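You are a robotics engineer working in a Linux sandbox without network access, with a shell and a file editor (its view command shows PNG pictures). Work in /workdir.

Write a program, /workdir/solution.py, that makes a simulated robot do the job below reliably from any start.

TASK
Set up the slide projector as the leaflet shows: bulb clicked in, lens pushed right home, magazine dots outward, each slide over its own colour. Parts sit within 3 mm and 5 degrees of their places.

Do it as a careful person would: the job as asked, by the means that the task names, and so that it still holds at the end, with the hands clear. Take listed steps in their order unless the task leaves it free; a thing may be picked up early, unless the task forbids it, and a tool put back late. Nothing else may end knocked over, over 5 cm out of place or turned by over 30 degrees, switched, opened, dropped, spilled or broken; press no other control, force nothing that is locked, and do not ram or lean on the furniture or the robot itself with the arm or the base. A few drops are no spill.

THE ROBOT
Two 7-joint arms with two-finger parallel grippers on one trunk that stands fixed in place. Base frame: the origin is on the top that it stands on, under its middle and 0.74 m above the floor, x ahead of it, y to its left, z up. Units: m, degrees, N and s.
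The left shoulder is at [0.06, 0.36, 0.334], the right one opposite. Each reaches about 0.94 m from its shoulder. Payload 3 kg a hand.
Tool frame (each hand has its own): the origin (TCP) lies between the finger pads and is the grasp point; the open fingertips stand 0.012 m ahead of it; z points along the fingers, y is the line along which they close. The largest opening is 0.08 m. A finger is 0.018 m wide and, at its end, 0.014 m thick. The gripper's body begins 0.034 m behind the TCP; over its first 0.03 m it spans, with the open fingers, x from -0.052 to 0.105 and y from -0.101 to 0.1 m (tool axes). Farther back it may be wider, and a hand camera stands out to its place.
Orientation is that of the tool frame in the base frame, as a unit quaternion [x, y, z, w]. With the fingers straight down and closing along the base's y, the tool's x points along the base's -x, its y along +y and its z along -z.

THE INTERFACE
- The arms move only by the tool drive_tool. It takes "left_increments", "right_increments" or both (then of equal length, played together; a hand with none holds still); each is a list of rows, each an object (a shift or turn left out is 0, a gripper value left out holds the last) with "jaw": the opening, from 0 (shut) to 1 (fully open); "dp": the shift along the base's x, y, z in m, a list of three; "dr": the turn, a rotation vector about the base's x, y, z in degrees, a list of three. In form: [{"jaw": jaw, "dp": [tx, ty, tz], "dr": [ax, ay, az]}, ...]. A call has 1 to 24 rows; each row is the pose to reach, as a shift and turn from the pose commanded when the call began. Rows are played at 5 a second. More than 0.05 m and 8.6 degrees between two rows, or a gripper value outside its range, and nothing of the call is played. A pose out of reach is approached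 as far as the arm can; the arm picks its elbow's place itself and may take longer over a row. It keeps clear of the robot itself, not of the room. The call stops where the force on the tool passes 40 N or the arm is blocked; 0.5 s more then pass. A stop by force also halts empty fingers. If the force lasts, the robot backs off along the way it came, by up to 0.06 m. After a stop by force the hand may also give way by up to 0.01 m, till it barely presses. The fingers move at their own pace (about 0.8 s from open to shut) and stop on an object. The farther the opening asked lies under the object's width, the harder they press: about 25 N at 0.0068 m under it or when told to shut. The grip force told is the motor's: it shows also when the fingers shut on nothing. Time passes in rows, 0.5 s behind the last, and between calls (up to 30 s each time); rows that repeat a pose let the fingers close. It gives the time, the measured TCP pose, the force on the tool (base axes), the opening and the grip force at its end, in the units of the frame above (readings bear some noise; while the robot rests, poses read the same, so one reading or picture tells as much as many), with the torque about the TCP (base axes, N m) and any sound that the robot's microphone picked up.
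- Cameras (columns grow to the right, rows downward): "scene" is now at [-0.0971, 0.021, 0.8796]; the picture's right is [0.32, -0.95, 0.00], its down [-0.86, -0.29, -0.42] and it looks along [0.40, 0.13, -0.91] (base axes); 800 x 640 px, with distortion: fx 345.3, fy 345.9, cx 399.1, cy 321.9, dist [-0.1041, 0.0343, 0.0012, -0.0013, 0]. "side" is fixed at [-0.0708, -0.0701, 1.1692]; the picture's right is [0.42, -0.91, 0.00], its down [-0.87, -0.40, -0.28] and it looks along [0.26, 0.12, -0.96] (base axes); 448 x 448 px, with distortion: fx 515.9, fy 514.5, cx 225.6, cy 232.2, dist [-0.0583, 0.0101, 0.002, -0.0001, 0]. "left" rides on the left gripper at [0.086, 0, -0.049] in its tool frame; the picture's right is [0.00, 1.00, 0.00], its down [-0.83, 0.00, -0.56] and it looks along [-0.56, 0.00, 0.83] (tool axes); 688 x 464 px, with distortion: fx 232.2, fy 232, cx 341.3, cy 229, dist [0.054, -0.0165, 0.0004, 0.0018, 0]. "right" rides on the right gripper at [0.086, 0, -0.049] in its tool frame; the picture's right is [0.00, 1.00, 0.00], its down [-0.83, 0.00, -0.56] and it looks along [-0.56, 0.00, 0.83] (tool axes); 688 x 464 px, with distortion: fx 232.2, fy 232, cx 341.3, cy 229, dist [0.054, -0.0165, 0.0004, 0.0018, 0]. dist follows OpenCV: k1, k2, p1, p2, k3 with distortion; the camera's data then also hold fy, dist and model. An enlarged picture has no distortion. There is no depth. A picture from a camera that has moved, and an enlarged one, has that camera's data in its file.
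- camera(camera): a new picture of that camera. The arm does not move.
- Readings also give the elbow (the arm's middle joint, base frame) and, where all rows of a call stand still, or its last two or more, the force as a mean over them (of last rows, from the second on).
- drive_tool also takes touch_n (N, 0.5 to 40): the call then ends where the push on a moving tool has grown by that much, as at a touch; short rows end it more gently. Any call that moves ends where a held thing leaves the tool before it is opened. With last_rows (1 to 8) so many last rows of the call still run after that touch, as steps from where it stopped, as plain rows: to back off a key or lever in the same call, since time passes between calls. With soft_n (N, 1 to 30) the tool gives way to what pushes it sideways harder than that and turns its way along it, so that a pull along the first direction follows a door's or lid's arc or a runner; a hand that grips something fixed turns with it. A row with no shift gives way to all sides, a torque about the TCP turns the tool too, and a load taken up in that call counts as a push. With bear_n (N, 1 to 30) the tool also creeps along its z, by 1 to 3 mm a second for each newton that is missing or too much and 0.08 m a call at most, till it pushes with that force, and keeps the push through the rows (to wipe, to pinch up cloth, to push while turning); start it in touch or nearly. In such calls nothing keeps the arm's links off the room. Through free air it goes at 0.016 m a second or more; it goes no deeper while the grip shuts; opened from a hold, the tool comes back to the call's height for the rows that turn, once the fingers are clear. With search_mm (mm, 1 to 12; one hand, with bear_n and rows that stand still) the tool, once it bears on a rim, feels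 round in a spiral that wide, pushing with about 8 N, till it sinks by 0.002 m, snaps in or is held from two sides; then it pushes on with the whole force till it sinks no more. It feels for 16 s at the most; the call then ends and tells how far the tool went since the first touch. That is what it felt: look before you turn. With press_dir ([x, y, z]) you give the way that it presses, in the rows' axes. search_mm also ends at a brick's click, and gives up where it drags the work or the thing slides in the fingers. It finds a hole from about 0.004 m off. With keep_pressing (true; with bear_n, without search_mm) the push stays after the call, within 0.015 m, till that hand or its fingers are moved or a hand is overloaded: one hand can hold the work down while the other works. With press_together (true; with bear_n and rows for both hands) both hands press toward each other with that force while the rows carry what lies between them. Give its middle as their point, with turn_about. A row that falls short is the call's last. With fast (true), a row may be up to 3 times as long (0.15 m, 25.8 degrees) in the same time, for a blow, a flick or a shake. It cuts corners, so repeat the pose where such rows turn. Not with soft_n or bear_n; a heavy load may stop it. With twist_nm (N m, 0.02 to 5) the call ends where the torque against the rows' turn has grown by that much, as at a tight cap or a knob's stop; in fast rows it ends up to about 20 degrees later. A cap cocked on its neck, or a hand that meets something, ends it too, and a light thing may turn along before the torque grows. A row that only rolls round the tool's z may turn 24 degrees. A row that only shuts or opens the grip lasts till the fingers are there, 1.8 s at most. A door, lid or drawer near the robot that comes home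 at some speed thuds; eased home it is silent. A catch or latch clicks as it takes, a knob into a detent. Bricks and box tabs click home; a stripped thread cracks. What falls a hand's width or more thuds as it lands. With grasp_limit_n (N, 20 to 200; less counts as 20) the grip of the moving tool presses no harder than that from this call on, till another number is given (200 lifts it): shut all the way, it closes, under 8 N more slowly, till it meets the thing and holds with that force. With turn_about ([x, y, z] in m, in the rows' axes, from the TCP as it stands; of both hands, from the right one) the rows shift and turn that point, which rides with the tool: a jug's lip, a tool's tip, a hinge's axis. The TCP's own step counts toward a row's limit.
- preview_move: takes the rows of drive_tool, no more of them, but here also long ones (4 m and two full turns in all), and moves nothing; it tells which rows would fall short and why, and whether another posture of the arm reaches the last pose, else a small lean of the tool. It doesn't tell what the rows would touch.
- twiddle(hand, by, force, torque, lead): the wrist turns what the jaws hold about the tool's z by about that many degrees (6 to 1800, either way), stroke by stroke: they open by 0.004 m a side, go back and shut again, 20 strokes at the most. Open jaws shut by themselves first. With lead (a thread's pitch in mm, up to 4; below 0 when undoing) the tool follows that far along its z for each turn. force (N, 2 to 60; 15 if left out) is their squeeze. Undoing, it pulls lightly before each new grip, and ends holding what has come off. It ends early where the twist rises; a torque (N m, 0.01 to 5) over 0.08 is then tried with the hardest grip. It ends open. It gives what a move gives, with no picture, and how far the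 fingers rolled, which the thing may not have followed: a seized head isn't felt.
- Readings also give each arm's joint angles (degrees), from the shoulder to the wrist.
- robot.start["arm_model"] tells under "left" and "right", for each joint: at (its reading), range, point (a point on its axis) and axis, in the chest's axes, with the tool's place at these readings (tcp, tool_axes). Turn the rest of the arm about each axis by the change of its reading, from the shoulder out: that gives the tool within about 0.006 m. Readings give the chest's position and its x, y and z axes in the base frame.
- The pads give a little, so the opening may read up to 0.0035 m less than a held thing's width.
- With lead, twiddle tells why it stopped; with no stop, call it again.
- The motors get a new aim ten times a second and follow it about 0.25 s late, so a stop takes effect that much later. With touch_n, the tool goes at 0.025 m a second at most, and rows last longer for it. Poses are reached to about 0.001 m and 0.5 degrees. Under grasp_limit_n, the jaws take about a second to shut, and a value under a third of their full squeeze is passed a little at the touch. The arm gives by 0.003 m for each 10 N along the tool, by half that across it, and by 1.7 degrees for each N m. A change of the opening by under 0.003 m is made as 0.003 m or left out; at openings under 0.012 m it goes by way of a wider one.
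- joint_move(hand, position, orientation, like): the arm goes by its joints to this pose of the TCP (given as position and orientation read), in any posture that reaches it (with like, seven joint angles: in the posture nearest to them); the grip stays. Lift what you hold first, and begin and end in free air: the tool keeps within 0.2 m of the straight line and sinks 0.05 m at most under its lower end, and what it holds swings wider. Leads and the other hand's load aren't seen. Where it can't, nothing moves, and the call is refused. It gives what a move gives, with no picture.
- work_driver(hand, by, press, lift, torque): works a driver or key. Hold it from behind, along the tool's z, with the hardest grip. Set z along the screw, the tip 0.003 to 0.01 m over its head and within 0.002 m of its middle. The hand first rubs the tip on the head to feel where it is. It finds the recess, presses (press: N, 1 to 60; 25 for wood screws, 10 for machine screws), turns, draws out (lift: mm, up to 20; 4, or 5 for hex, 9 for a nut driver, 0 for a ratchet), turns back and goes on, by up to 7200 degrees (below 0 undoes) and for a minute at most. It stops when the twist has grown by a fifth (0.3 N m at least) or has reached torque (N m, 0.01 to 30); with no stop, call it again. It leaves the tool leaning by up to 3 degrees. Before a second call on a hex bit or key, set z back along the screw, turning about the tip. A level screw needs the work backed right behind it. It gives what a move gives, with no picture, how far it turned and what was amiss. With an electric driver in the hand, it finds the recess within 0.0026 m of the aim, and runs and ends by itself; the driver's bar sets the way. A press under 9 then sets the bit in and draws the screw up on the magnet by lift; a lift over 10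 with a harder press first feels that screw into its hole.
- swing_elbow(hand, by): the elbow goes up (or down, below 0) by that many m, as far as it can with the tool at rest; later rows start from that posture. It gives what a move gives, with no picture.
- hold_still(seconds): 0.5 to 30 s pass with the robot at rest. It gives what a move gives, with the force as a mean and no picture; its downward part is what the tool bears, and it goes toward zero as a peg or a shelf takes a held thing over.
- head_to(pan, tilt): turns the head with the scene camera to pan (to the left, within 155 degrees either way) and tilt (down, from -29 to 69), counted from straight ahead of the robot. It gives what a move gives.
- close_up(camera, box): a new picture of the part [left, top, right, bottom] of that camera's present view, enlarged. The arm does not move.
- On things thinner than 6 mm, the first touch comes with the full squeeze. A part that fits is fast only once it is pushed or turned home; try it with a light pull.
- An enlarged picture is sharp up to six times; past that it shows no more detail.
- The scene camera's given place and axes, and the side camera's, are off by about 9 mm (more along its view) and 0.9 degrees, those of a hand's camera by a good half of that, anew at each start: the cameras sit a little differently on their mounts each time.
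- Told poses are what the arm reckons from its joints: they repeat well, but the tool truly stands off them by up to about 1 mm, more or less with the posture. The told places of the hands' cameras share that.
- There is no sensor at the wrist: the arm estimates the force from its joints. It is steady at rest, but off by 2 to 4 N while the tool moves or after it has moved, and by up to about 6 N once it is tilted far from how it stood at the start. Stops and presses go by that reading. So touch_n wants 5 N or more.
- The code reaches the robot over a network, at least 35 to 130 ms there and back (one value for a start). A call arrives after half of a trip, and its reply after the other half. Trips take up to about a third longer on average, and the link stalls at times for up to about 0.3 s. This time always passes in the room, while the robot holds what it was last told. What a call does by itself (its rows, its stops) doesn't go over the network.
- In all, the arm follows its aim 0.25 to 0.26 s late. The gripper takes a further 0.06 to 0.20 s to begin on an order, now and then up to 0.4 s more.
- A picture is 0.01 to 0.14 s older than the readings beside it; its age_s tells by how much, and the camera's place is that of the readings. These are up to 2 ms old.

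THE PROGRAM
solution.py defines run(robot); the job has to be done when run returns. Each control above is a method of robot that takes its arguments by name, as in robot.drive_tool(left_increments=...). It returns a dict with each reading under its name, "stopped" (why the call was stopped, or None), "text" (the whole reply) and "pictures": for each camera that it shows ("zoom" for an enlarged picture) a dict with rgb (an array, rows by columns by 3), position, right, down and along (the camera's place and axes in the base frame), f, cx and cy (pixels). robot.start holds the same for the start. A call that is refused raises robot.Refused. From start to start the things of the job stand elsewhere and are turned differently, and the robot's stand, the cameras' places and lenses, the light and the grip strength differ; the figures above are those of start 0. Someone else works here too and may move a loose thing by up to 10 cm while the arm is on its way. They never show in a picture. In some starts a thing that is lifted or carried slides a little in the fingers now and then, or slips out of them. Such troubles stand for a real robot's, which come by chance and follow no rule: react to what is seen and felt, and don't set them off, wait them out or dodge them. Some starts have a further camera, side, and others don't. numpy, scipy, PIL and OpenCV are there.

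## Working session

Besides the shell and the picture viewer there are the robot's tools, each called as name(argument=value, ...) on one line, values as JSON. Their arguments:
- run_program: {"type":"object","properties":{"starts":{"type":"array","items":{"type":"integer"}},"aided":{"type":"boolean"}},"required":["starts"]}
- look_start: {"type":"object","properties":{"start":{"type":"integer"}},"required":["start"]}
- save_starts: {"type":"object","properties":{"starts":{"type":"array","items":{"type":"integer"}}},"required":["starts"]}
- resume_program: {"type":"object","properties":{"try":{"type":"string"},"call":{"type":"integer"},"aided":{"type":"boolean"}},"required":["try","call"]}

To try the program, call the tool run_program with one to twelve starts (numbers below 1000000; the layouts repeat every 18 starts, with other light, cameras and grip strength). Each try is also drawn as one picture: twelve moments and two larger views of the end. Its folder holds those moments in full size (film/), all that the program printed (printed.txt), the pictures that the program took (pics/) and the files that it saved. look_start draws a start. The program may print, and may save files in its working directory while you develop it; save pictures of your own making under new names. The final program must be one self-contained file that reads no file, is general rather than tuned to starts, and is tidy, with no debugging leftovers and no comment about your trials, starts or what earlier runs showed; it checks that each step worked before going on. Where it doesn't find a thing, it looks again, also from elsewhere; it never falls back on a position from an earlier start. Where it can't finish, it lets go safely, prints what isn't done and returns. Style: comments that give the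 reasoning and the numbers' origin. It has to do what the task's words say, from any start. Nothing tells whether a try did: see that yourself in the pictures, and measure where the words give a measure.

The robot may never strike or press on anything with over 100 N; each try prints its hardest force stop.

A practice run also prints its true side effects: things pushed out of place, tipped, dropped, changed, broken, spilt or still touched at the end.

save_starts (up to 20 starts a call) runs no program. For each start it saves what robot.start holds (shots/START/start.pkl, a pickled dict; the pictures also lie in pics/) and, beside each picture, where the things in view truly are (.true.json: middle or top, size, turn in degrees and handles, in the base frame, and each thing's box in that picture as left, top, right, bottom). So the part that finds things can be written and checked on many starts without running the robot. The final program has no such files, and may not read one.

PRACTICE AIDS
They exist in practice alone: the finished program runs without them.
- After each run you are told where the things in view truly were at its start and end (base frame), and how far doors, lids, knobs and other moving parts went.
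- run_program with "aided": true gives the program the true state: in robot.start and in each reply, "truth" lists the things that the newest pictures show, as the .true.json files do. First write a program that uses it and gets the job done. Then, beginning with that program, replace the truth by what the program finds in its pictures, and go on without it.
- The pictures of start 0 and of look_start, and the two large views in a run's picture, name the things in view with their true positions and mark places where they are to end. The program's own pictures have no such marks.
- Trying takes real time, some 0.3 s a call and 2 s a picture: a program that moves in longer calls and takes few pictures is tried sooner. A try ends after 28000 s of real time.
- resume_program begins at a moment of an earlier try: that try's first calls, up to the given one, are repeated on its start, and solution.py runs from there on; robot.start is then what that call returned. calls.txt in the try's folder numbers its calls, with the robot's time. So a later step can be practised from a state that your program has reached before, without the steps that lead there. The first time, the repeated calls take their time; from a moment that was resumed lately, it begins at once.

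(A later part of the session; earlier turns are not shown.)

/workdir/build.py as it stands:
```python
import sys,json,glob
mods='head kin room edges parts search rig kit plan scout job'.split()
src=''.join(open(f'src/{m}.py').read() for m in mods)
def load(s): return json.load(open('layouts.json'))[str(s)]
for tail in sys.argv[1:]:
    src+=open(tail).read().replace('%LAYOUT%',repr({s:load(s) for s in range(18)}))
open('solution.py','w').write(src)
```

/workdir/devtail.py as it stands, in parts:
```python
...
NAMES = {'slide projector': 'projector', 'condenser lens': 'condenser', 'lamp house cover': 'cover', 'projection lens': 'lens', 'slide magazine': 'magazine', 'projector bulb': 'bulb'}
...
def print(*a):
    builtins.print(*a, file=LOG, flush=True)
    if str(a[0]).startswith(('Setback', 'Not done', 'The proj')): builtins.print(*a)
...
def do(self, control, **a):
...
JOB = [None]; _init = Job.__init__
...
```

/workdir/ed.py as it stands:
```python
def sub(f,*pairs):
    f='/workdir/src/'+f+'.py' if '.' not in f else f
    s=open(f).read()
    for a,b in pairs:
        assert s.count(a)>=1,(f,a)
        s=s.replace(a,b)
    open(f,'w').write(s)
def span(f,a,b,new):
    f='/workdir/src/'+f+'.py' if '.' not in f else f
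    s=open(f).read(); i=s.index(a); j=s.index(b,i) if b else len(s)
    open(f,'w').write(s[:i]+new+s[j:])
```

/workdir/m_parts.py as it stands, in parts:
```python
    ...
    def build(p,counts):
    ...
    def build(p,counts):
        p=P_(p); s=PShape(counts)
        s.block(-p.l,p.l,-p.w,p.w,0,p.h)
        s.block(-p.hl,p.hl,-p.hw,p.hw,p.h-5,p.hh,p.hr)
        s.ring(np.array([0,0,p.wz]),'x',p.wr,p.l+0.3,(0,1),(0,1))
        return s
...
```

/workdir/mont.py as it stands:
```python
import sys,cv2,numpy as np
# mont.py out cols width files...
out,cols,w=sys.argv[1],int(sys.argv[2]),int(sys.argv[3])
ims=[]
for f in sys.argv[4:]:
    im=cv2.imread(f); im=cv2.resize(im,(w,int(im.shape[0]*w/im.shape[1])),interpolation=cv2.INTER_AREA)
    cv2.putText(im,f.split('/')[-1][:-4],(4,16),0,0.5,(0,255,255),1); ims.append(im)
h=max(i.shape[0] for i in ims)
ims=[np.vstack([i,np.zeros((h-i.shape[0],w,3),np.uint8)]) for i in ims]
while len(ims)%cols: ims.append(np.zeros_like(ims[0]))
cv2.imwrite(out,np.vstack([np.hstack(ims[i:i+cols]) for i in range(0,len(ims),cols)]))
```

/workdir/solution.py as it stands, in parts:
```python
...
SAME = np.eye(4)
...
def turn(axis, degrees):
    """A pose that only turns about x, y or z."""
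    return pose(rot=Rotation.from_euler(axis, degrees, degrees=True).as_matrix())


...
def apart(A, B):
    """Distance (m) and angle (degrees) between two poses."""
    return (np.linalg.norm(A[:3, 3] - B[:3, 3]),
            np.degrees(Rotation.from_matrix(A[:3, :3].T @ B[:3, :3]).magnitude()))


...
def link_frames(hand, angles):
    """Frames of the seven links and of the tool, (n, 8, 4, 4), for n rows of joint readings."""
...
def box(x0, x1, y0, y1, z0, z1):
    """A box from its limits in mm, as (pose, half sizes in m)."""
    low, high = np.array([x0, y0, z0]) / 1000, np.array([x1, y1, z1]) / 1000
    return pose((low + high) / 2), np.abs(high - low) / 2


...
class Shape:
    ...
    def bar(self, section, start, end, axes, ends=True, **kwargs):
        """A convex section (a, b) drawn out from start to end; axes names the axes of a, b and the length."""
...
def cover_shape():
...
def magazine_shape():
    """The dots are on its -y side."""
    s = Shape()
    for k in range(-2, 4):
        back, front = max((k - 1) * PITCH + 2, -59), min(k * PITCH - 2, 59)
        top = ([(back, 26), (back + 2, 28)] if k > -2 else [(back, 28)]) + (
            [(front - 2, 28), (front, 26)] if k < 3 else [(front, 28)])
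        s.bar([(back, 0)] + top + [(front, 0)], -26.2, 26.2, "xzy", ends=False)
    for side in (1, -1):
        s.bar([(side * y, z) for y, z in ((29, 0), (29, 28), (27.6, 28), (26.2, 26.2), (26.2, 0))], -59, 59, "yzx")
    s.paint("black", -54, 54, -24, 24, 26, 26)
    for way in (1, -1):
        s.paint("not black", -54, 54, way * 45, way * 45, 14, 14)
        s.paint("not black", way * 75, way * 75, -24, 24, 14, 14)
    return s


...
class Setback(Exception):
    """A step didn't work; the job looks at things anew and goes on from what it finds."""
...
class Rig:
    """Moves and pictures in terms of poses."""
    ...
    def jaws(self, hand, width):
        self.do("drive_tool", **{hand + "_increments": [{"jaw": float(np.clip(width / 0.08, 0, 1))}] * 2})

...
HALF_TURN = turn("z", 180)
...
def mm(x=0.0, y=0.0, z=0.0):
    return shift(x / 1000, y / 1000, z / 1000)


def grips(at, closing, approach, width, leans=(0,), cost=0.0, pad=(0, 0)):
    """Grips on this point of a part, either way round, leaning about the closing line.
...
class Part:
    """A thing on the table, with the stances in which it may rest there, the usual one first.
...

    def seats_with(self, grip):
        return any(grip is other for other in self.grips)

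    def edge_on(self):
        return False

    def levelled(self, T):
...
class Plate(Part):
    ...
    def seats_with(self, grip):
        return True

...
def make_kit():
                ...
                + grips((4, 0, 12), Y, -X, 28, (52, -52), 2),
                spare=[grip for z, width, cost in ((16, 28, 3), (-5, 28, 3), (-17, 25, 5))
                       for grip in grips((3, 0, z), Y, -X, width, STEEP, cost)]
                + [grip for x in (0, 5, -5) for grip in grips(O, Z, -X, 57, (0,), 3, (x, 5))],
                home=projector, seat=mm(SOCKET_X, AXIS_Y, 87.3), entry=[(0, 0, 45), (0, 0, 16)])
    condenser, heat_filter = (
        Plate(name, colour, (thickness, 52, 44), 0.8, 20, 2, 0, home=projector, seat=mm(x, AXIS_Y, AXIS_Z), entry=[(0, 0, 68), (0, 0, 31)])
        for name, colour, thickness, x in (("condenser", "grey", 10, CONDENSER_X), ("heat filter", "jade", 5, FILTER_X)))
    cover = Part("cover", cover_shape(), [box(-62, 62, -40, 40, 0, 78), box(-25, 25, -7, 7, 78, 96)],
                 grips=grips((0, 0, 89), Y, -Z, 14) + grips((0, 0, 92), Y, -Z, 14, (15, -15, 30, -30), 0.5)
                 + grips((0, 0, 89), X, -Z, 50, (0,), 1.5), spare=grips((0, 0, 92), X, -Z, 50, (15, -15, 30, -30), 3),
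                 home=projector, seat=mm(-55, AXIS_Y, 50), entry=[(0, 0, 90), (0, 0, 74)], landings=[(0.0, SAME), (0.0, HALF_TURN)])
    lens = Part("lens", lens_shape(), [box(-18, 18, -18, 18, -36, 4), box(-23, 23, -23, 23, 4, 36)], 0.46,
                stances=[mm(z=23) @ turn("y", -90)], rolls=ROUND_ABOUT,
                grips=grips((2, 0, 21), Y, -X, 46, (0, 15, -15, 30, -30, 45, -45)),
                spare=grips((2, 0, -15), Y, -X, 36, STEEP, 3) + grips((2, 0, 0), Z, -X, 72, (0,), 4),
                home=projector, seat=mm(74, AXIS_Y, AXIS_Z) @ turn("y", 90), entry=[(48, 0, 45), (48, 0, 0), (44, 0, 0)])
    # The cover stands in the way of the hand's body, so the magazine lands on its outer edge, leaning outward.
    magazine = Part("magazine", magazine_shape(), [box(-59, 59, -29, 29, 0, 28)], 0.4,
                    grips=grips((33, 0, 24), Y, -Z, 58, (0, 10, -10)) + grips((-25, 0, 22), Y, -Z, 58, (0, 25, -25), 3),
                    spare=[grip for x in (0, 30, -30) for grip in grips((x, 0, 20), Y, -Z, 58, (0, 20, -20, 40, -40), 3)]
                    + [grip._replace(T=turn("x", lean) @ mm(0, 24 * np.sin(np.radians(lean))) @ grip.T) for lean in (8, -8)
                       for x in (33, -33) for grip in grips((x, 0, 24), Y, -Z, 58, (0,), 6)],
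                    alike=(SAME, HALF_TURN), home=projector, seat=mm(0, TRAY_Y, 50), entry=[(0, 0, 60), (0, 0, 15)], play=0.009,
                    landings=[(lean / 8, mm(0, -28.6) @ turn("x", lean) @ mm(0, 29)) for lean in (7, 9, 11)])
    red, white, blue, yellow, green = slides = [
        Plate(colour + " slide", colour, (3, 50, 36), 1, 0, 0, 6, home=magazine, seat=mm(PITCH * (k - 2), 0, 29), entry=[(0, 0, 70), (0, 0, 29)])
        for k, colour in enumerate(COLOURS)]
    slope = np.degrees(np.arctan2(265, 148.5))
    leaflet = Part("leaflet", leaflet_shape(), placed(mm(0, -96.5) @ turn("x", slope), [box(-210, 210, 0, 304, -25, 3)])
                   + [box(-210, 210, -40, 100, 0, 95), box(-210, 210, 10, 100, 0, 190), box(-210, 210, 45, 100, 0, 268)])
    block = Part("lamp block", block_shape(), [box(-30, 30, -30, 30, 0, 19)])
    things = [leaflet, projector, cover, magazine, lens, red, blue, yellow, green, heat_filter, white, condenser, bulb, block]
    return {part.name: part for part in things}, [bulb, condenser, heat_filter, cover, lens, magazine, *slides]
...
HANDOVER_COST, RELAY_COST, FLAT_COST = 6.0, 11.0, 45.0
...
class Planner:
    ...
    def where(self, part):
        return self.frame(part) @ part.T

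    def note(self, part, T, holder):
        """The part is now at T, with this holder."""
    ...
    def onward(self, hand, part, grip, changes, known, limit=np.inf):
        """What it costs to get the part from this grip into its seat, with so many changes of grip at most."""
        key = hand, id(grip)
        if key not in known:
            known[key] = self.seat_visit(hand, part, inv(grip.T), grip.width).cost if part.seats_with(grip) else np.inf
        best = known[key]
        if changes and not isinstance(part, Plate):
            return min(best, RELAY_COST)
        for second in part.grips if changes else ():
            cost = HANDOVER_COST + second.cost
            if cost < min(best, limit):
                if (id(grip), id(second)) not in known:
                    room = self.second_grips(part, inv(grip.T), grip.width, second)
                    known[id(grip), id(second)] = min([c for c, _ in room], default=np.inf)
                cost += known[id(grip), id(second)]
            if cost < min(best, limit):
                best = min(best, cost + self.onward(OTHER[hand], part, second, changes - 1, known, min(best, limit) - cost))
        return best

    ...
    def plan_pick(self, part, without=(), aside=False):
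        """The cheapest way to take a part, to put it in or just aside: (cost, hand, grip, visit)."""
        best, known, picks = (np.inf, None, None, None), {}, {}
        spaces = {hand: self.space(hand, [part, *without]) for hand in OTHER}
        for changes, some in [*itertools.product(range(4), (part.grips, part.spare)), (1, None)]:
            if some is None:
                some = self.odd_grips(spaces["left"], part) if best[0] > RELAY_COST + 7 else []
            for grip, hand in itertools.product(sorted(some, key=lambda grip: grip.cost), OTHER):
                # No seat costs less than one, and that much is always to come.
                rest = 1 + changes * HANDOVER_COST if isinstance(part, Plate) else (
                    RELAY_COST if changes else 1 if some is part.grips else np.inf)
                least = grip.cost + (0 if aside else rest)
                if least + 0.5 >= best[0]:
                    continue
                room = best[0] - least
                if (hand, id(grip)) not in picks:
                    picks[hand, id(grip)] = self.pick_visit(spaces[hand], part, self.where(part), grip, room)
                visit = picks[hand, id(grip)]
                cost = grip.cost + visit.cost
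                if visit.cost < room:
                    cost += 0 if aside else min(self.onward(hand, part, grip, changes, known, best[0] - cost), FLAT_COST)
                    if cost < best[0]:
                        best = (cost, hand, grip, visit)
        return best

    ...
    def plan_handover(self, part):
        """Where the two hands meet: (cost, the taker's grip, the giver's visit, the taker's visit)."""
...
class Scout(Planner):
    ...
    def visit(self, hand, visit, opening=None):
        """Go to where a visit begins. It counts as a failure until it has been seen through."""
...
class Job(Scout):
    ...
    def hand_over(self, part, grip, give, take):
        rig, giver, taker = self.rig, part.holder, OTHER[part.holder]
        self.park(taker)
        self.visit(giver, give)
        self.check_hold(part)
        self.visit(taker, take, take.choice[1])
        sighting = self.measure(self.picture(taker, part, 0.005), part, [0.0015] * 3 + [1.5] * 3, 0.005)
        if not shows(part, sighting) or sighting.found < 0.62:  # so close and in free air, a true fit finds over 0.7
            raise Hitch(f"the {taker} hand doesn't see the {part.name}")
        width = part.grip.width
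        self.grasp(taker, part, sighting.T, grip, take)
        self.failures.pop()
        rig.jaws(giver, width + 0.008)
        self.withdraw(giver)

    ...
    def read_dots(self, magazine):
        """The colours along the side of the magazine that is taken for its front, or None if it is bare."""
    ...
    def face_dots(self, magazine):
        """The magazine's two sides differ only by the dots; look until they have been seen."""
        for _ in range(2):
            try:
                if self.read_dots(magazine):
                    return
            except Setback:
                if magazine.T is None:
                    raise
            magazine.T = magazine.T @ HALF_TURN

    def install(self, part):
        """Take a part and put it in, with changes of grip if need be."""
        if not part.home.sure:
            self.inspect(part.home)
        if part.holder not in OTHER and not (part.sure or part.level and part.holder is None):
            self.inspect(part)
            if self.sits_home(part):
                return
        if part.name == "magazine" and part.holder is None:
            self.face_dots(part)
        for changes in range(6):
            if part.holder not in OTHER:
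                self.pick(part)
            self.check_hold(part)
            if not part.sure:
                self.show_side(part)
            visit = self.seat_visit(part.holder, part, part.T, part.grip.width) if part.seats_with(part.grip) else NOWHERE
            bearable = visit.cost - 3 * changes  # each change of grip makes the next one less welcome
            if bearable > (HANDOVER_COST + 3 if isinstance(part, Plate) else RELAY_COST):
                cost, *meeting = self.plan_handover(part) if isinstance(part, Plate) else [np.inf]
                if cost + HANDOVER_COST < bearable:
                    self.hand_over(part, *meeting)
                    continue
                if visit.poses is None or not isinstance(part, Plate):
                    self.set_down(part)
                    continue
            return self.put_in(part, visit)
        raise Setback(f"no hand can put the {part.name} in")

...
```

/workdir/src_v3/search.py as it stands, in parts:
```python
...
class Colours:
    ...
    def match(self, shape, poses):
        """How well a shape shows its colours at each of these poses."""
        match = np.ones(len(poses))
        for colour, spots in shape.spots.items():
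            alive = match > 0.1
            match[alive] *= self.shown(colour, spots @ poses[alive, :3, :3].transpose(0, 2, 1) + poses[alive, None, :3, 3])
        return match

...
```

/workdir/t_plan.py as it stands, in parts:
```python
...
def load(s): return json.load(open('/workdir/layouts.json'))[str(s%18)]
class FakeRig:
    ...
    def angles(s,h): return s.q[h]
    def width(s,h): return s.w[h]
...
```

```bash
cd /workdir && python3 - <<'E'
from ed import *
sub('kit',('''    def edge_on(self):
        return False
''','''    def rests_with(self, grip):
        """Whether this grip can leave it on the table in its usual stance. If not, it goes from hand to hand."""
        return len(self.rolls) > 1 or grip.T[2, 2] < -0.5

    def edge_on(self):
        return False
'''),
('''    def seats_with(self, grip):
        return True
''','''    def seats_with(self, grip):
        return True

    def rests_with(self, grip):
        return False
'''),
('''    cover = Part("cover", cover_shape(), [box(-62, 62, -40, 40, 0, 78), box(-25, 25, -7, 7, 78, 96)],
''','''    cover = Part("cover", cover_shape(), [box(-62, 62, -40, 40, 0, 78), box(-25, 25, -7, 7, 78, 96)],
                 stances=[SAME, mm(z=40) @ turn("x", 90), mm(z=62) @ turn("y", 90)],
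'''),
('''    # The cover stands in the way''','''    lens.leans = [mm(z=36), mm(z=36) @ turn("x", 180)]
    # The cover stands in the way'''),
('''[box(-59, 59, -29, 29, 0, 28)], 0.4,
''','''[box(-59, 59, -29, 29, 0, 28)], 0.4,
                    stances=[SAME, mm(z=28) @ turn("x", 180), mm(z=29) @ turn("x", 90), mm(z=59) @ turn("y", 90)],
'''),
('''for x in (33, -33) for grip in grips((x, 0, 24), Y, -Z, 58, (0,), 6)],
''','''for x in (33, -33) for grip in grips((x, 0, 24), Y, -Z, 58, (0,), 6)]
                    + [grip for x in (22, -22) for grip in grips((x, 0, 8), Y, Z, 58, (0, 20, -20), 6)
                       + grips((x, 19, 14), Z, -Y, 28, (0, 20, -20), 6) + grips((x, -19, 14), Z, Y, 28, (0, 20, -20), 6)],
'''))
sub('plan',('''        if changes and not isinstance(part, Plate):
''','''        if changes and part.rests_with(grip):
'''),
('''                rest = 1 + changes * HANDOVER_COST if isinstance(part, Plate) else (
''','''                rest = 1 + changes * HANDOVER_COST if not part.rests_with(grip) else (
'''))
sub('job',('''            if bearable > (HANDOVER_COST + 3 if isinstance(part, Plate) else RELAY_COST):
                cost, *meeting = self.plan_handover(part) if isinstance(part, Plate) else [np.inf]
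''','''            rests = part.rests_with(part.grip)
            if bearable > (RELAY_COST if rests else HANDOVER_COST + 3):
                cost, *meeting = [np.inf] if rests else self.plan_handover(part)
'''),
('''                if visit.poses is None or not isinstance(part, Plate):
''','''                if visit.poses is None or rests:
'''),
('''sighting.found < 0.62:  # so close and in free air, a true fit finds over 0.7''','''sighting.found < part.least + 0.12:  # so close and in free air, a true fit is a good one'''),
('''        for _ in range(2):
            try:
                if self.read_dots(magazine):
                    return
            except Setback:
                if magazine.T is None:
                    raise
            magazine.T = magazine.T @ HALF_TURN
''','''        bare = []
        for _ in range(2):
            try:
                if self.read_dots(magazine):
                    return
                bare.append(magazine.T)
            except Setback:
                if magazine.T is None:
                    raise
            magazine.T = magazine.T @ HALF_TURN
        if bare:
            magazine.T = bare[-1] @ HALF_TURN  # the side that can't be seen
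'''))
sub('parts',('''        s.bar([(back, 0)] + top + [(front, 0)], -26.2, 26.2, "xzy", ends=False)
''','''        s.bar([(back, 0)] + top + [(front, 0)], -26.2, 26.2, "xzy", ends=False)
'''))
E
cat > dropper.py <<'E'


# ================================================================ development: drops things on purpose
DROPS = %DROPS%
ONLY = %ONLY%
RNG = np.random.default_rng()
_swing = Rig.swing
def swing(self, hand, goal):
    job = JOB[0]; load = job.load(hand)
    if load and DROPS.get(load[0].name, 0) > 0 and RNG.random() < 0.6:
        start = self.angles(hand)
        P = link_frames(hand, start + (goal - start) * np.linspace(0, 1, 200)[:, None])[:, 7]
        keep = [0]
        for i in range(1, 200):
            d, a = apart(P[keep[-1]], P[i])
            if d > 0.04 or a > 7: keep.append(i)
        ok = [k for k in range(2, len(keep) - 1) if (P[keep[k]][:2, 3] > job.area[0] + [0.15, 0.1]).all() and (P[keep[k]][:2, 3] < job.area[1] - [0.2, 0.1]).all()]
        if ok:
            k = ok[RNG.integers(len(ok))]
            DROPS[load[0].name] -= 1
            first = max(k - 3, 0)
            if first: _swing(self, hand, start + (goal - start) * keep[first] / 199)
            rows = self.rows(P[keep[first]], P[keep[first + 1:k + 3]])
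            for r in rows[k - first - 1:]: r['jaw'] = min(self.width(hand) / 0.08 + 0.25, 1)
            print('  DROP', load[0].name, (P[keep[k]][:3, 3] * 1000).round())
            self.do('drive_tool', **{hand + '_increments': rows})
            self.jaws(hand, 0)
            job.note(load[0], job.where(load[0]), hand)
            raise Setback('dropped on purpose')
    _swing(self, hand, goal)
Rig.swing = swing
_init2 = Job.__init__
def init2(self, rig):
    _init2(self, rig)
    if ONLY: self.steps = [p for p in self.steps if p.name in ONLY]
Job.__init__ = init2
_surv = Job.survey
def surv(self):
    try: _surv(self)
    finally: print('   tilts', [(t['name'], round(t['tilt']), [round(c * 1000) for c in t['centre']]) for t in self.rig.read.get('truth', []) if NAMES.get(t['name'], t['name']) in DROPS and 'tilt' in t])
Job.survey = surv
E
cat > mkdrop.sh <<'E'
#!/bin/bash
# usage: mkdrop.sh "{'cover':2}" "['cover']"
sed "s/%DROPS%/$1/; s/%ONLY%/$2/" dropper.py > /tmp/dropper_now.py && python3 build.py devtail.py /tmp/dropper_now.py
E
chmod +x mkdrop.sh; ./mkdrop.sh "{'cover':2,'lens':2,'magazine':3}" "['cover','lens','magazine']"; python3 -c "
import solution" ; rm -f log.txt; N=1 OMP_NUM_THREADS=1 timeout 300 python3 t_plan.py 3 | tail -15
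```

```text
== 3 proj [0.331, 0.11] -107.0
  bulb         left  g86s w28 pick 2.3 tot 18.3 (5.1s) => rest [0.34 0.56] c 6.6 (7.7s) left  g17 w28 pick 0.8 tot 6.0 (1.7s) seat 1.7
```

run_program(starts=[234,235,237,238,240,241], aided=true)

```text
start 234: the program ran to its end; ended at 1053 s after 476 calls; force stops 0; side effects: none; picture: runs/045_start234/film.png
truly, at the start (base frame, m): slide projector middle [0.215, 0.152, 0.059], turned -6.0 degrees; condenser lens middle [0.21, 0.4, 0.03], turned -82.0 degrees; heat filter middle [0.216, 0.356, 0.03], turned -82.0 degrees; lamp house cover middle [0.343, 0.424, 0.048], turned -12.0 degrees; projection lens middle [0.347, -0.053, 0.028], turned -145.0 degrees; slide magazine middle [0.382, -0.212, 0.014], turned 105.0 degrees; red slide middle [0.189, -0.155, 0.029], turned -62.0 degrees; white slide middle [0.138, -0.06, 0.029], turned -62.0 degrees; blue slide middle [0.206, -0.187, 0.029], turned -62.0 degrees; yellow slide middle [0.155, -0.092, 0.029], turned -62.0 degrees; green slide middle [0.172, -0.124, 0.029], turned -62.0 degrees; projector bulb middle [0.315, 0.535, 0.014], turned 85.0 degrees; glass rack middle [0.213, 0.378, 0.01], turned -82.0 degrees; lamp block middle [0.21, 0.495, 0.01], turned -90.0 degrees
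truly, at the end (base frame, m): slide projector middle [0.215, 0.152, 0.059], turned -6.0 degrees; condenser lens middle [0.21, 0.4, 0.03], turned -82.0 degrees; heat filter middle [0.216, 0.356, 0.03], turned -82.0 degrees; lamp house cover middle [0.164, 0.2, 0.098], turned -6.0 degrees; projection lens middle [0.294, 0.186, 0.083], turned -6.0 degrees; slide magazine middle [0.273, -0.039, 0.014], turned -12.0 degrees; red slide middle [0.189, -0.155, 0.029], turned -62.0 degrees; white slide middle [0.138, -0.06, 0.029], turned -62.0 degrees; blue slide middle [0.206, -0.187, 0.029], turned -62.0 degrees; yellow slide middle [0.155, -0.092, 0.029], turned -62.0 degrees; green slide middle [0.172, -0.124, 0.029], turned -62.0 degrees; projector bulb middle [0.315, 0.535, 0.014], turned 85.0 degrees; lamp block middle [0.21, 0.495, 0.01], turned -90.0 degrees
Setback: dropped on purpose.
Setback: no hand has room to take the magazine.
Setback: the magazine isn't where it was.
Setback: the fingers missed the magazine.
Setback: the magazine isn't where it was.
Setback: no hand has room to take the magazine.
Setback: the magazine isn't where it was.
Setback: the magazine isn't where it was.
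Setback: the fingers missed the magazine.
Setback: the magazine isn't where it was.
Setback: the magazine isn't where it was.
Setback: the magazine isn't where it was.
Not done: magazine.

start 235: the program ran to its end; ended at 764 s after 411 calls; force stops 0; side effects: none; picture: runs/045_start235/film.png
truly, at the start (base frame, m): slide projector middle [0.288, 0.007, 0.059], turned -74.0 degrees; condenser lens middle [0.256, 0.244, 0.03], turned -93.0 degrees; heat filter middle [0.254, 0.2, 0.03], turned -93.0 degrees; lamp house cover middle [0.367, 0.328, 0.048], turned -89.0 degrees; projection lens middle [0.357, -0.192, 0.023], turned 94.0 degrees; slide magazine middle [0.385, -0.448, 0.014], turned 116.0 degrees; red slide middle [0.262, -0.343, 0.029], turned -71.0 degrees; white slide middle [0.226, -0.242, 0.029], turned -71.0 degrees; blue slide middle [0.274, -0.377, 0.029], turned -71.0 degrees; yellow slide middle [0.238, -0.276, 0.029], turned -71.0 degrees; green slide middle [0.25, -0.31, 0.029], turned -71.0 degrees; projector bulb middle [0.176, 0.28, 0.014], turned 34.0 degrees; leaflet middle [0.588, -0.028, 0.133], turned -88.0 degrees; lens cradle middle [0.425, -0.225, 0.008], turned -90.0 degrees; slide rack middle [0.25, -0.31, 0.009], turned -71.0 degrees
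truly, at the end (base frame, m): slide projector middle [0.288, 0.007, 0.059], turned -74.0 degrees; condenser lens middle [0.256, 0.244, 0.03], turned -93.0 degrees; heat filter middle [0.254, 0.2, 0.03], turned -93.0 degrees; lamp house cover middle [0.313, 0.071, 0.098], turned 106.0 degrees; projection lens middle [0.349, -0.054, 0.083], turned -74.0 degrees; slide magazine middle [0.292, -0.248, 0.041], turned 6.0 degrees; red slide middle [0.262, -0.344, 0.029], turned -71.0 degrees; white slide middle [0.224, -0.241, 0.029], turned -71.0 degrees; blue slide middle [0.274, -0.378, 0.029], turned -71.0 degrees; yellow slide middle [0.237, -0.277, 0.029], turned -71.0 degrees; green slide middle [0.25, -0.311, 0.029], turned -71.0 degrees; projector bulb middle [0.176, 0.28, 0.014], turned 34.0 degrees
Setback: dropped on purpose.
Setback: dropped on purpose.
Setback: dropped on purpose.
Setback: dropped on purpose.
Setback: dropped on purpose.
Setback: no hand has room to take the magazine.
Setback: no hand has room to take the magazine.
Setback: no hand has room to take the magazine.
Setback: no hand has room to take the magazine.
Setback: no hand has room to take the magazine.
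Setback: no hand has room to take the magazine.
Setback: no hand has room to take the magazine.
Setback: no hand has room to take the magazine.
Setback: no hand has room to take the magazine.
Setback: no hand has room to take the magazine.
Not done: magazine.

start 237: the program ran to its end; ended at 759 s after 394 calls; force stops 0; side effects: none; picture: runs/045_start237/film.png
truly, at the start (base frame, m): slide projector middle [0.331, 0.11, 0.059], turned -107.0 degrees; condenser lens middle [0.188, 0.349, 0.03], turned -57.0 degrees; heat filter middle [0.211, 0.312, 0.03], turned -57.0 degrees; lamp house cover middle [0.44, 0.365, 0.048], turned 116.0 degrees; projection lens middle [0.363, -0.119, 0.028], turned 176.0 degrees; slide magazine middle [0.466, -0.329, 0.014], turned 71.0 degrees; red slide middle [0.209, -0.178, 0.029], turned -120.0 degrees; white slide middle [0.263, -0.084, 0.029], turned -120.0 degrees; blue slide middle [0.191, -0.209, 0.029], turned -120.0 degrees; yellow slide middle [0.245, -0.115, 0.029], turned -120.0 degrees; green slide middle [0.227, -0.147, 0.029], turned -120.0 degrees; projector bulb middle [0.336, 0.467, 0.014], turned -13.0 degrees; leaflet middle [0.641, 0.078, 0.133], turned -94.0 degrees; lamp block middle [0.271, 0.46, 0.01], turned -121.0 degrees; glass rack middle [0.2, 0.33, 0.01], turned -57.0 degrees
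truly, at the end (base frame, m): slide projector middle [0.331, 0.11, 0.059], turned -107.0 degrees; condenser lens middle [0.188, 0.349, 0.03], turned -57.0 degrees; heat filter middle [0.211, 0.312, 0.03], turned -57.0 degrees; lamp house cover middle [0.388, 0.15, 0.098], turned 73.0 degrees; projection lens middle [0.349, 0.026, 0.083], turned -107.0 degrees; slide magazine middle [0.284, 0.125, 0.069], turned -106.0 degrees; red slide middle [0.209, -0.178, 0.029], turned -120.0 degrees; white slide middle [0.263, -0.084, 0.029], turned -120.0 degrees; blue slide middle [0.191, -0.209, 0.029], turned -120.0 degrees; yellow slide middle [0.245, -0.115, 0.029], turned -120.0 degrees; green slide middle [0.227, -0.147, 0.029], turned -120.0 degrees; projector bulb middle [0.336, 0.467, 0.014], turned -13.0 degrees; lamp block middle [0.271, 0.46, 0.01], turned -121.0 degrees
Setback: dropped on purpose.
Setback: dropped on purpose.
Setback: dropped on purpose.
Setback: the projector isn't where it was.
Setback: the projector isn't where it was.
Setback: the projector isn't to be seen.
Setback: no hand has room to take the magazine.
Setback: no hand has room to take the magazine.
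Setback: no hand has room to take the magazine.
Setback: no hand has room to take the magazine.
Setback: no hand has room to take the magazine.
Setback: no hand has room to take the magazine.
Not done: magazine.

start 238: the program ran to its end; ended at 780 s after 393 calls; force stops 0; side effects: none; picture: runs/045_start238/film.png
truly, at the start (base frame, m): slide projector middle [0.2, 0.019, 0.059], turned 10.0 degrees; condenser lens middle [0.218, 0.247, 0.03], turned -104.0 degrees; heat filter middle [0.207, 0.204, 0.03], turned -104.0 degrees; lamp house cover middle [0.321, 0.271, 0.048], turned -89.0 degrees; projection lens middle [0.333, -0.193, 0.03], turned -79.0 degrees; slide magazine middle [0.459, -0.253, 0.014], turned -12.0 degrees; red slide middle [0.241, -0.255, 0.029], turned -73.0 degrees; white slide middle [0.209, -0.152, 0.029], turned -73.0 degrees; blue slide middle [0.251, -0.289, 0.029], turned -73.0 degrees; yellow slide middle [0.22, -0.186, 0.029], turned -73.0 degrees; green slide middle [0.23, -0.22, 0.029], turned -73.0 degrees; projector bulb middle [0.332, 0.445, 0.014], turned 127.0 degrees; leaflet middle [0.519, 0.062, 0.133], turned -90.0 degrees
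truly, at the end (base frame, m): slide projector middle [0.2, 0.019, 0.059], turned 10.0 degrees; condenser lens middle [0.218, 0.247, 0.03], turned -104.0 degrees; heat filter middle [0.207, 0.204, 0.03], turned -104.0 degrees; lamp house cover middle [0.138, 0.051, 0.098], turned 10.0 degrees; projection lens middle [0.267, 0.073, 0.083], turned 10.0 degrees; slide magazine middle [0.315, -0.112, 0.014], turned 23.0 degrees; red slide middle [0.241, -0.255, 0.029], turned -73.0 degrees; white slide middle [0.209, -0.152, 0.029], turned -73.0 degrees; blue slide middle [0.251, -0.289, 0.029], turned -73.0 degrees; yellow slide middle [0.22, -0.186, 0.029], turned -73.0 degrees; green slide middle [0.23, -0.22, 0.029], turned -73.0 degrees; projector bulb middle [0.332, 0.445, 0.014], turned 127.0 degrees
Setback: dropped on purpose.
Setback: dropped on purpose.
Setback: dropped on purpose.
Setback: the magazine isn't where it was.
Setback: no hand has room to take the magazine.
Setback: no hand has room to take the magazine.
Setback: the magazine isn't where it was.
Setback: no hand has room to take the magazine.
Setback: no hand has room to take the magazine.
Setback: no hand has room to take the magazine.
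Setback: no hand has room to take the magazine.
Setback: no hand has room to take the magazine.
Not done: magazine.

start 240: the program ran to its end; ended at 501 s after 256 calls; force stops 0; side effects: none; picture: runs/045_start240/film.png
truly, at the start (base frame, m): slide projector middle [0.309, -0.217, 0.059], turned -93.0 degrees; condenser lens middle [0.18, 0.016, 0.03], turned -108.0 degrees; heat filter middle [0.167, -0.026, 0.03], turned -108.0 degrees; lamp house cover middle [0.373, 0.08, 0.048], turned 81.0 degrees; projection lens middle [0.5, -0.444, 0.023], turned 91.0 degrees; slide magazine middle [0.448, -0.571, 0.014], turned 59.0 degrees; red slide middle [0.271, -0.519, 0.029], turned -85.0 degrees; white slide middle [0.261, -0.412, 0.029], turned -85.0 degrees; blue slide middle [0.275, -0.555, 0.029], turned -85.0 degrees; yellow slide middle [0.265, -0.448, 0.029], turned -85.0 degrees; green slide middle [0.268, -0.483, 0.029], turned -85.0 degrees; projector bulb middle [0.111, 0.185, 0.014], turned -165.0 degrees; leaflet middle [0.611, -0.172, 0.133], turned -88.0 degrees; slide rack middle [0.268, -0.483, 0.009], turned -85.0 degrees; lens cradle middle [0.425, -0.425, 0.008], turned -90.0 degrees
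truly, at the end (base frame, m): slide projector middle [0.309, -0.217, 0.059], turned -93.0 degrees; condenser lens middle [0.18, 0.016, 0.03], turned -108.0 degrees; heat filter middle [0.167, -0.026, 0.03], turned -108.0 degrees; lamp house cover middle [0.375, 0.092, 0.046], turned 0.0 degrees; projection lens middle [0.5, -0.444, 0.023], turned 91.0 degrees; slide magazine middle [0.448, -0.571, 0.014], turned 59.0 degrees; red slide middle [0.271, -0.519, 0.029], turned -85.0 degrees; white slide middle [0.261, -0.412, 0.029], turned -85.0 degrees; blue slide middle [0.275, -0.555, 0.029], turned -85.0 degrees; yellow slide middle [0.265, -0.448, 0.029], turned -85.0 degrees; green slide middle [0.268, -0.483, 0.029], turned -85.0 degrees; projector bulb middle [0.111, 0.185, 0.014], turned -165.0 degrees; slide rack middle [0.268, -0.483, 0.009], turned -85.0 degrees; lens cradle middle [0.425, -0.425, 0.008], turned -90.0 degrees
Setback: dropped on purpose.
Setback: dropped on purpose.
Setback: the cover isn't where it was.
Setback: the cover isn't where it was.
Setback: no hand has room to take the cover.
Setback: no hand has room to take the cover.
Setback: no hand has room to take the cover.
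Setback: the cover isn't where it was.
Setback: the cover isn't where it was.
Setback: no hand has room to take the cover.
Setback: the cover isn't where it was.
Setback: the cover isn't where it was.
Not done: cover, lens, magazine.

start 241: the program ran to its end; ended at 807 s after 360 calls; force stops 0; side effects: projector block was pushed out of place; picture: runs/045_start241/film.png
truly, at the start (base frame, m): slide projector middle [0.233, 0.094, 0.059], turned -25.0 degrees; condenser lens middle [0.298, 0.364, 0.03], turned -112.0 degrees; heat filter middle [0.281, 0.323, 0.03], turned -112.0 degrees; lamp house cover middle [0.445, 0.424, 0.048], turned -27.0 degrees; projection lens middle [0.328, -0.139, 0.03], turned -113.0 degrees; slide magazine middle [0.326, -0.308, 0.014], turned -147.0 degrees; red slide middle [0.177, -0.232, 0.029], turned -77.0 degrees; white slide middle [0.152, -0.126, 0.029], turned -77.0 degrees; blue slide middle [0.185, -0.267, 0.029], turned -77.0 degrees; yellow slide middle [0.161, -0.161, 0.029], turned -77.0 degrees; green slide middle [0.169, -0.197, 0.029], turned -77.0 degrees; projector bulb middle [0.035, 0.508, 0.014], turned -17.0 degrees; leaflet middle [0.531, 0.091, 0.133], turned -96.0 degrees; glass rack middle [0.29, 0.344, 0.01], turned -112.0 degrees; lens cradle middle [0.326, -0.143, 0.008], turned -113.0 degrees
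truly, at the end (base frame, m): slide projector middle [0.233, 0.094, 0.059], turned -25.0 degrees; condenser lens middle [0.298, 0.364, 0.03], turned -112.0 degrees; heat filter middle [0.281, 0.323, 0.03], turned -112.0 degrees; lamp house cover middle [0.159, 0.536, 0.046], turned -144.0 degrees; projection lens middle [0.328, -0.139, 0.03], turned -113.0 degrees; slide magazine middle [0.326, -0.308, 0.014], turned -147.0 degrees; red slide middle [0.177, -0.232, 0.029], turned -77.0 degrees; white slide middle [0.152, -0.126, 0.029], turned -77.0 degrees; blue slide middle [0.185, -0.267, 0.029], turned -77.0 degrees; yellow slide middle [0.161, -0.161, 0.029], turned -77.0 degrees; green slide middle [0.169, -0.197, 0.029], turned -77.0 degrees; projector bulb middle [0.035, 0.508, 0.014], turned -17.0 degrees
Setback: dropped on purpose.
Setback: dropped on purpose.
Setback: the cover isn't where it was.
Setback: no hand has room to take the cover.
Setback: no hand has room to take the cover.
Setback: no hand has room to take the cover.
Setback: no hand has room to take the cover.
Setback: no hand has room to take the cover.
Setback: no hand has room to take the cover.
Setback: the cover isn't where it was.
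Setback: the cover isn't where it was.
Setback: no hand has room to take the cover.
Not done: cover, lens, magazine.
```

```bash
cd /workdir && grep -h "DROP\|tilts" runs/045*/log.txt | awk '/DROP/{printf "%s ", $0; w=1; next} w{print; w=0}' | cut -c1-230; python3 - <<'E'
import glob,re,pickle,os
for f in sorted(glob.glob('runs/0[34]*/log.txt')):
    if '045_' in f: continue
    L=open(f).read().split('\n'); cnt=0
    for i,l in enumerate(L):
        m=re.match(r'\s+f(\d+)_',l)
        if m: cnt=int(m.group(1))
        if l.startswith('==') : part=l.split(' t ')[0][11:]
        if re.match(r' +> .*held thing left',l):
            s=os.path.dirname(f)+'/s%03d.pkl'%cnt
            if os.path.exists(s):
                r=pickle.load(open(s,'rb'))['read']; h='left' if 'left hand' in l else 'right'
                print(f[5:-8],part,l.split()[1],r[h+'_position'])
E
python3 mont.py v/a.png 3 640 $(for s in 234 235 237 238 240 241; do ls runs/045_start$s/o*.jpg | tail -1; done)
```

```text
  DROP magazine [269.  49. 140.]    tilts [('lamp house cover', 0, [164, 200, 98]), ('projection lens', 12, [294, 186, 83]), ('slide magazine', 180, [273, -39, 14])]
  DROP cover [361. 265. 199.]    tilts [('lamp house cover', 0, [359, 274, 48]), ('projection lens', 0, [357, -192, 23]), ('slide magazine', 0, [385, -448, 14])]
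  DROP lens [ 358. -167.  100.]    tilts [('lamp house cover', 0, [313, 71, 98]), ('projection lens', 141, [358, -314, 23]), ('slide magazine', 0, [385, -448, 14])]
  DROP lens [ 383. -257.  104.]    tilts [('lamp house cover', 0, [313, 71, 98]), ('projection lens', 172, [361, -259, 22]), ('slide magazine', 0, [444, -394, 14])]
  DROP magazine [ 376. -291.  159.]    tilts [('lamp house cover', 0, [313, 71, 98]), ('projection lens', 168, [349, -54, 83]), ('slide magazine', 0, [419, -317, 14])]
  DROP magazine [ 297. -185.  194.]    tilts [('lamp house cover', 0, [313, 71, 98]), ('projection lens', 168, [349, -54, 83]), ('slide magazine', 87, [292, -248, 41])]
  DROP magazine [ 476. -206.  116.]    tilts [('lamp house cover', 0, [388, 150, 98]), ('projection lens', 11, [349, 26, 83]), ('slide magazine', 0, [486, -247, 14])]
  DROP magazine [ 460. -127.  124.]    tilts [('lamp house cover', 0, [388, 150, 98]), ('projection lens', 11, [349, 26, 83]), ('slide magazine', 0, [485, -162, 14])]
  DROP magazine [274.  91. 180.]    tilts [('lamp house cover', 0, [388, 150, 98]), ('projection lens', 11, [349, 26, 83]), ('slide magazine', 10, [284, 125, 69])]
  DROP magazine [ 452. -188.  222.]    tilts [('lamp house cover', 0, [138, 51, 98]), ('projection lens', 36, [267, 73, 83]), ('slide magazine', 0, [429, -192, 14])]
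  DROP magazine [ 417. -492.  123.]    tilts [('lamp house cover', 0, [138, 51, 98]), ('projection lens', 36, [267, 73, 83]), ('slide magazine', 0, [428, -504, 14])]
  DROP magazine [328. -86. 193.]    tilts [('lamp house cover', 0, [138, 51, 98]), ('projection lens', 36, [267, 73, 83]), ('slide magazine', 180, [315, -112, 14])]
  DROP cover [378.  31. 188.]    tilts [('lamp house cover', 0, [379, 54, 48]), ('projection lens', 0, [500, -444, 23]), ('slide magazine', 0, [448, -571, 14])]
  DROP cover [350. -87. 242.]    tilts [('lamp house cover', 151, [375, 92, 46]), ('projection lens', 0, [500, -444, 23]), ('slide magazine', 0, [448, -571, 14])]
  DROP cover [402. 310. 234.]    tilts [('lamp house cover', 90, [429, 393, 40]), ('projection lens', 0, [328, -139, 30]), ('slide magazine', 0, [326, -308, 14])]
  DROP cover [439. 481. 378.]    tilts [('lamp house cover', 151, [159, 536, 46]), ('projection lens', 0, [328, -139, 30]), ('slide magazine', 0, [326, -308, 14])]
030_start16 heat filter drive_tool [0.2399, 0.3452, 0.0891]
030_start16 heat filter joint_move [0.4249, 0.3692, 0.3109]
030_start17 lens drive_tool [0.3678, -0.1999, 0.0768]
030_start17 magazine drive_tool [0.4286, -0.3918, 0.0837]
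030_start17 magazine drive_tool [0.4224, -0.3907, 0.0568]
031_start17 lens joint_move [0.5153, -0.4264, 0.121]
031_start17 white slide joint_move [0.4154, 0.6007, 0.3138]
032_start14 heat filter joint_move [0.2667, 0.1707, 0.1481]
032_start14 magazine drive_tool [0.4458, -0.2519, 0.0702]
033_start57 blue slide drive_tool [0.1906, -0.2092, 0.1071]
033_start6 blue slide joint_move [0.399, -0.0115, 0.3571]
034_start170 magazine drive_tool [0.4186, -0.129, 0.0874]
034_start57 magazine joint_move [0.4363, -0.0793, 0.163]
042_start207 green slide joint_move [0.376, 0.6848, 0.3272]
044_start219 blue slide drive_tool [0.2793, -0.0832, 0.2978]
044_start220 heat filter drive_tool [0.2073, 0.2032, 0.0853]
044_start221 green slide drive_tool [0.2683, -0.2566, 0.1111]
044_start221 green slide drive_tool [0.2682, -0.2571, 0.1093]
044_start232 cover drive_tool [0.3611, 0.433, 0.1421]
```

View /workdir/v/a.png

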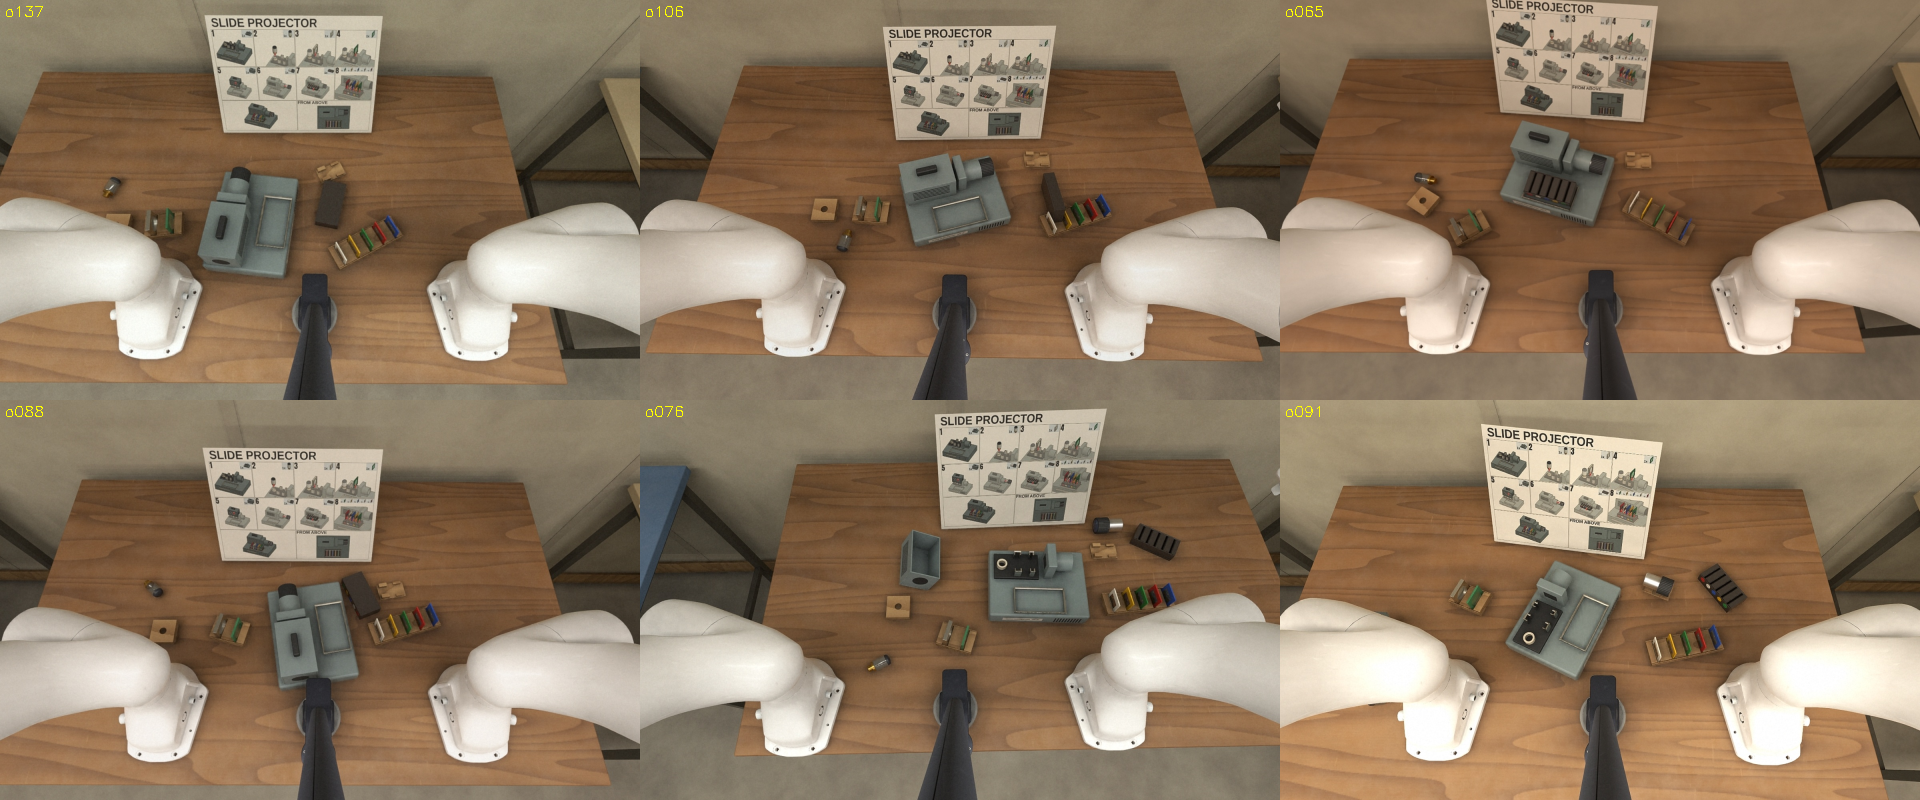

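```bash
cd /workdir && ./mkdrop.sh "{'condenser':1,'heat filter':1,'red slide':1,'white slide':1,'blue slide':1,'yellow slide':1,'green slide':1}" "['condenser','heat filter','cover','lens','magazine','red slide','white slide','blue slide','yellow slide','green slide']" && sed -i 's/RNG.random() < 0.6/RNG.random() < 0.7/' dropper.py
```

```text
(no output)
```

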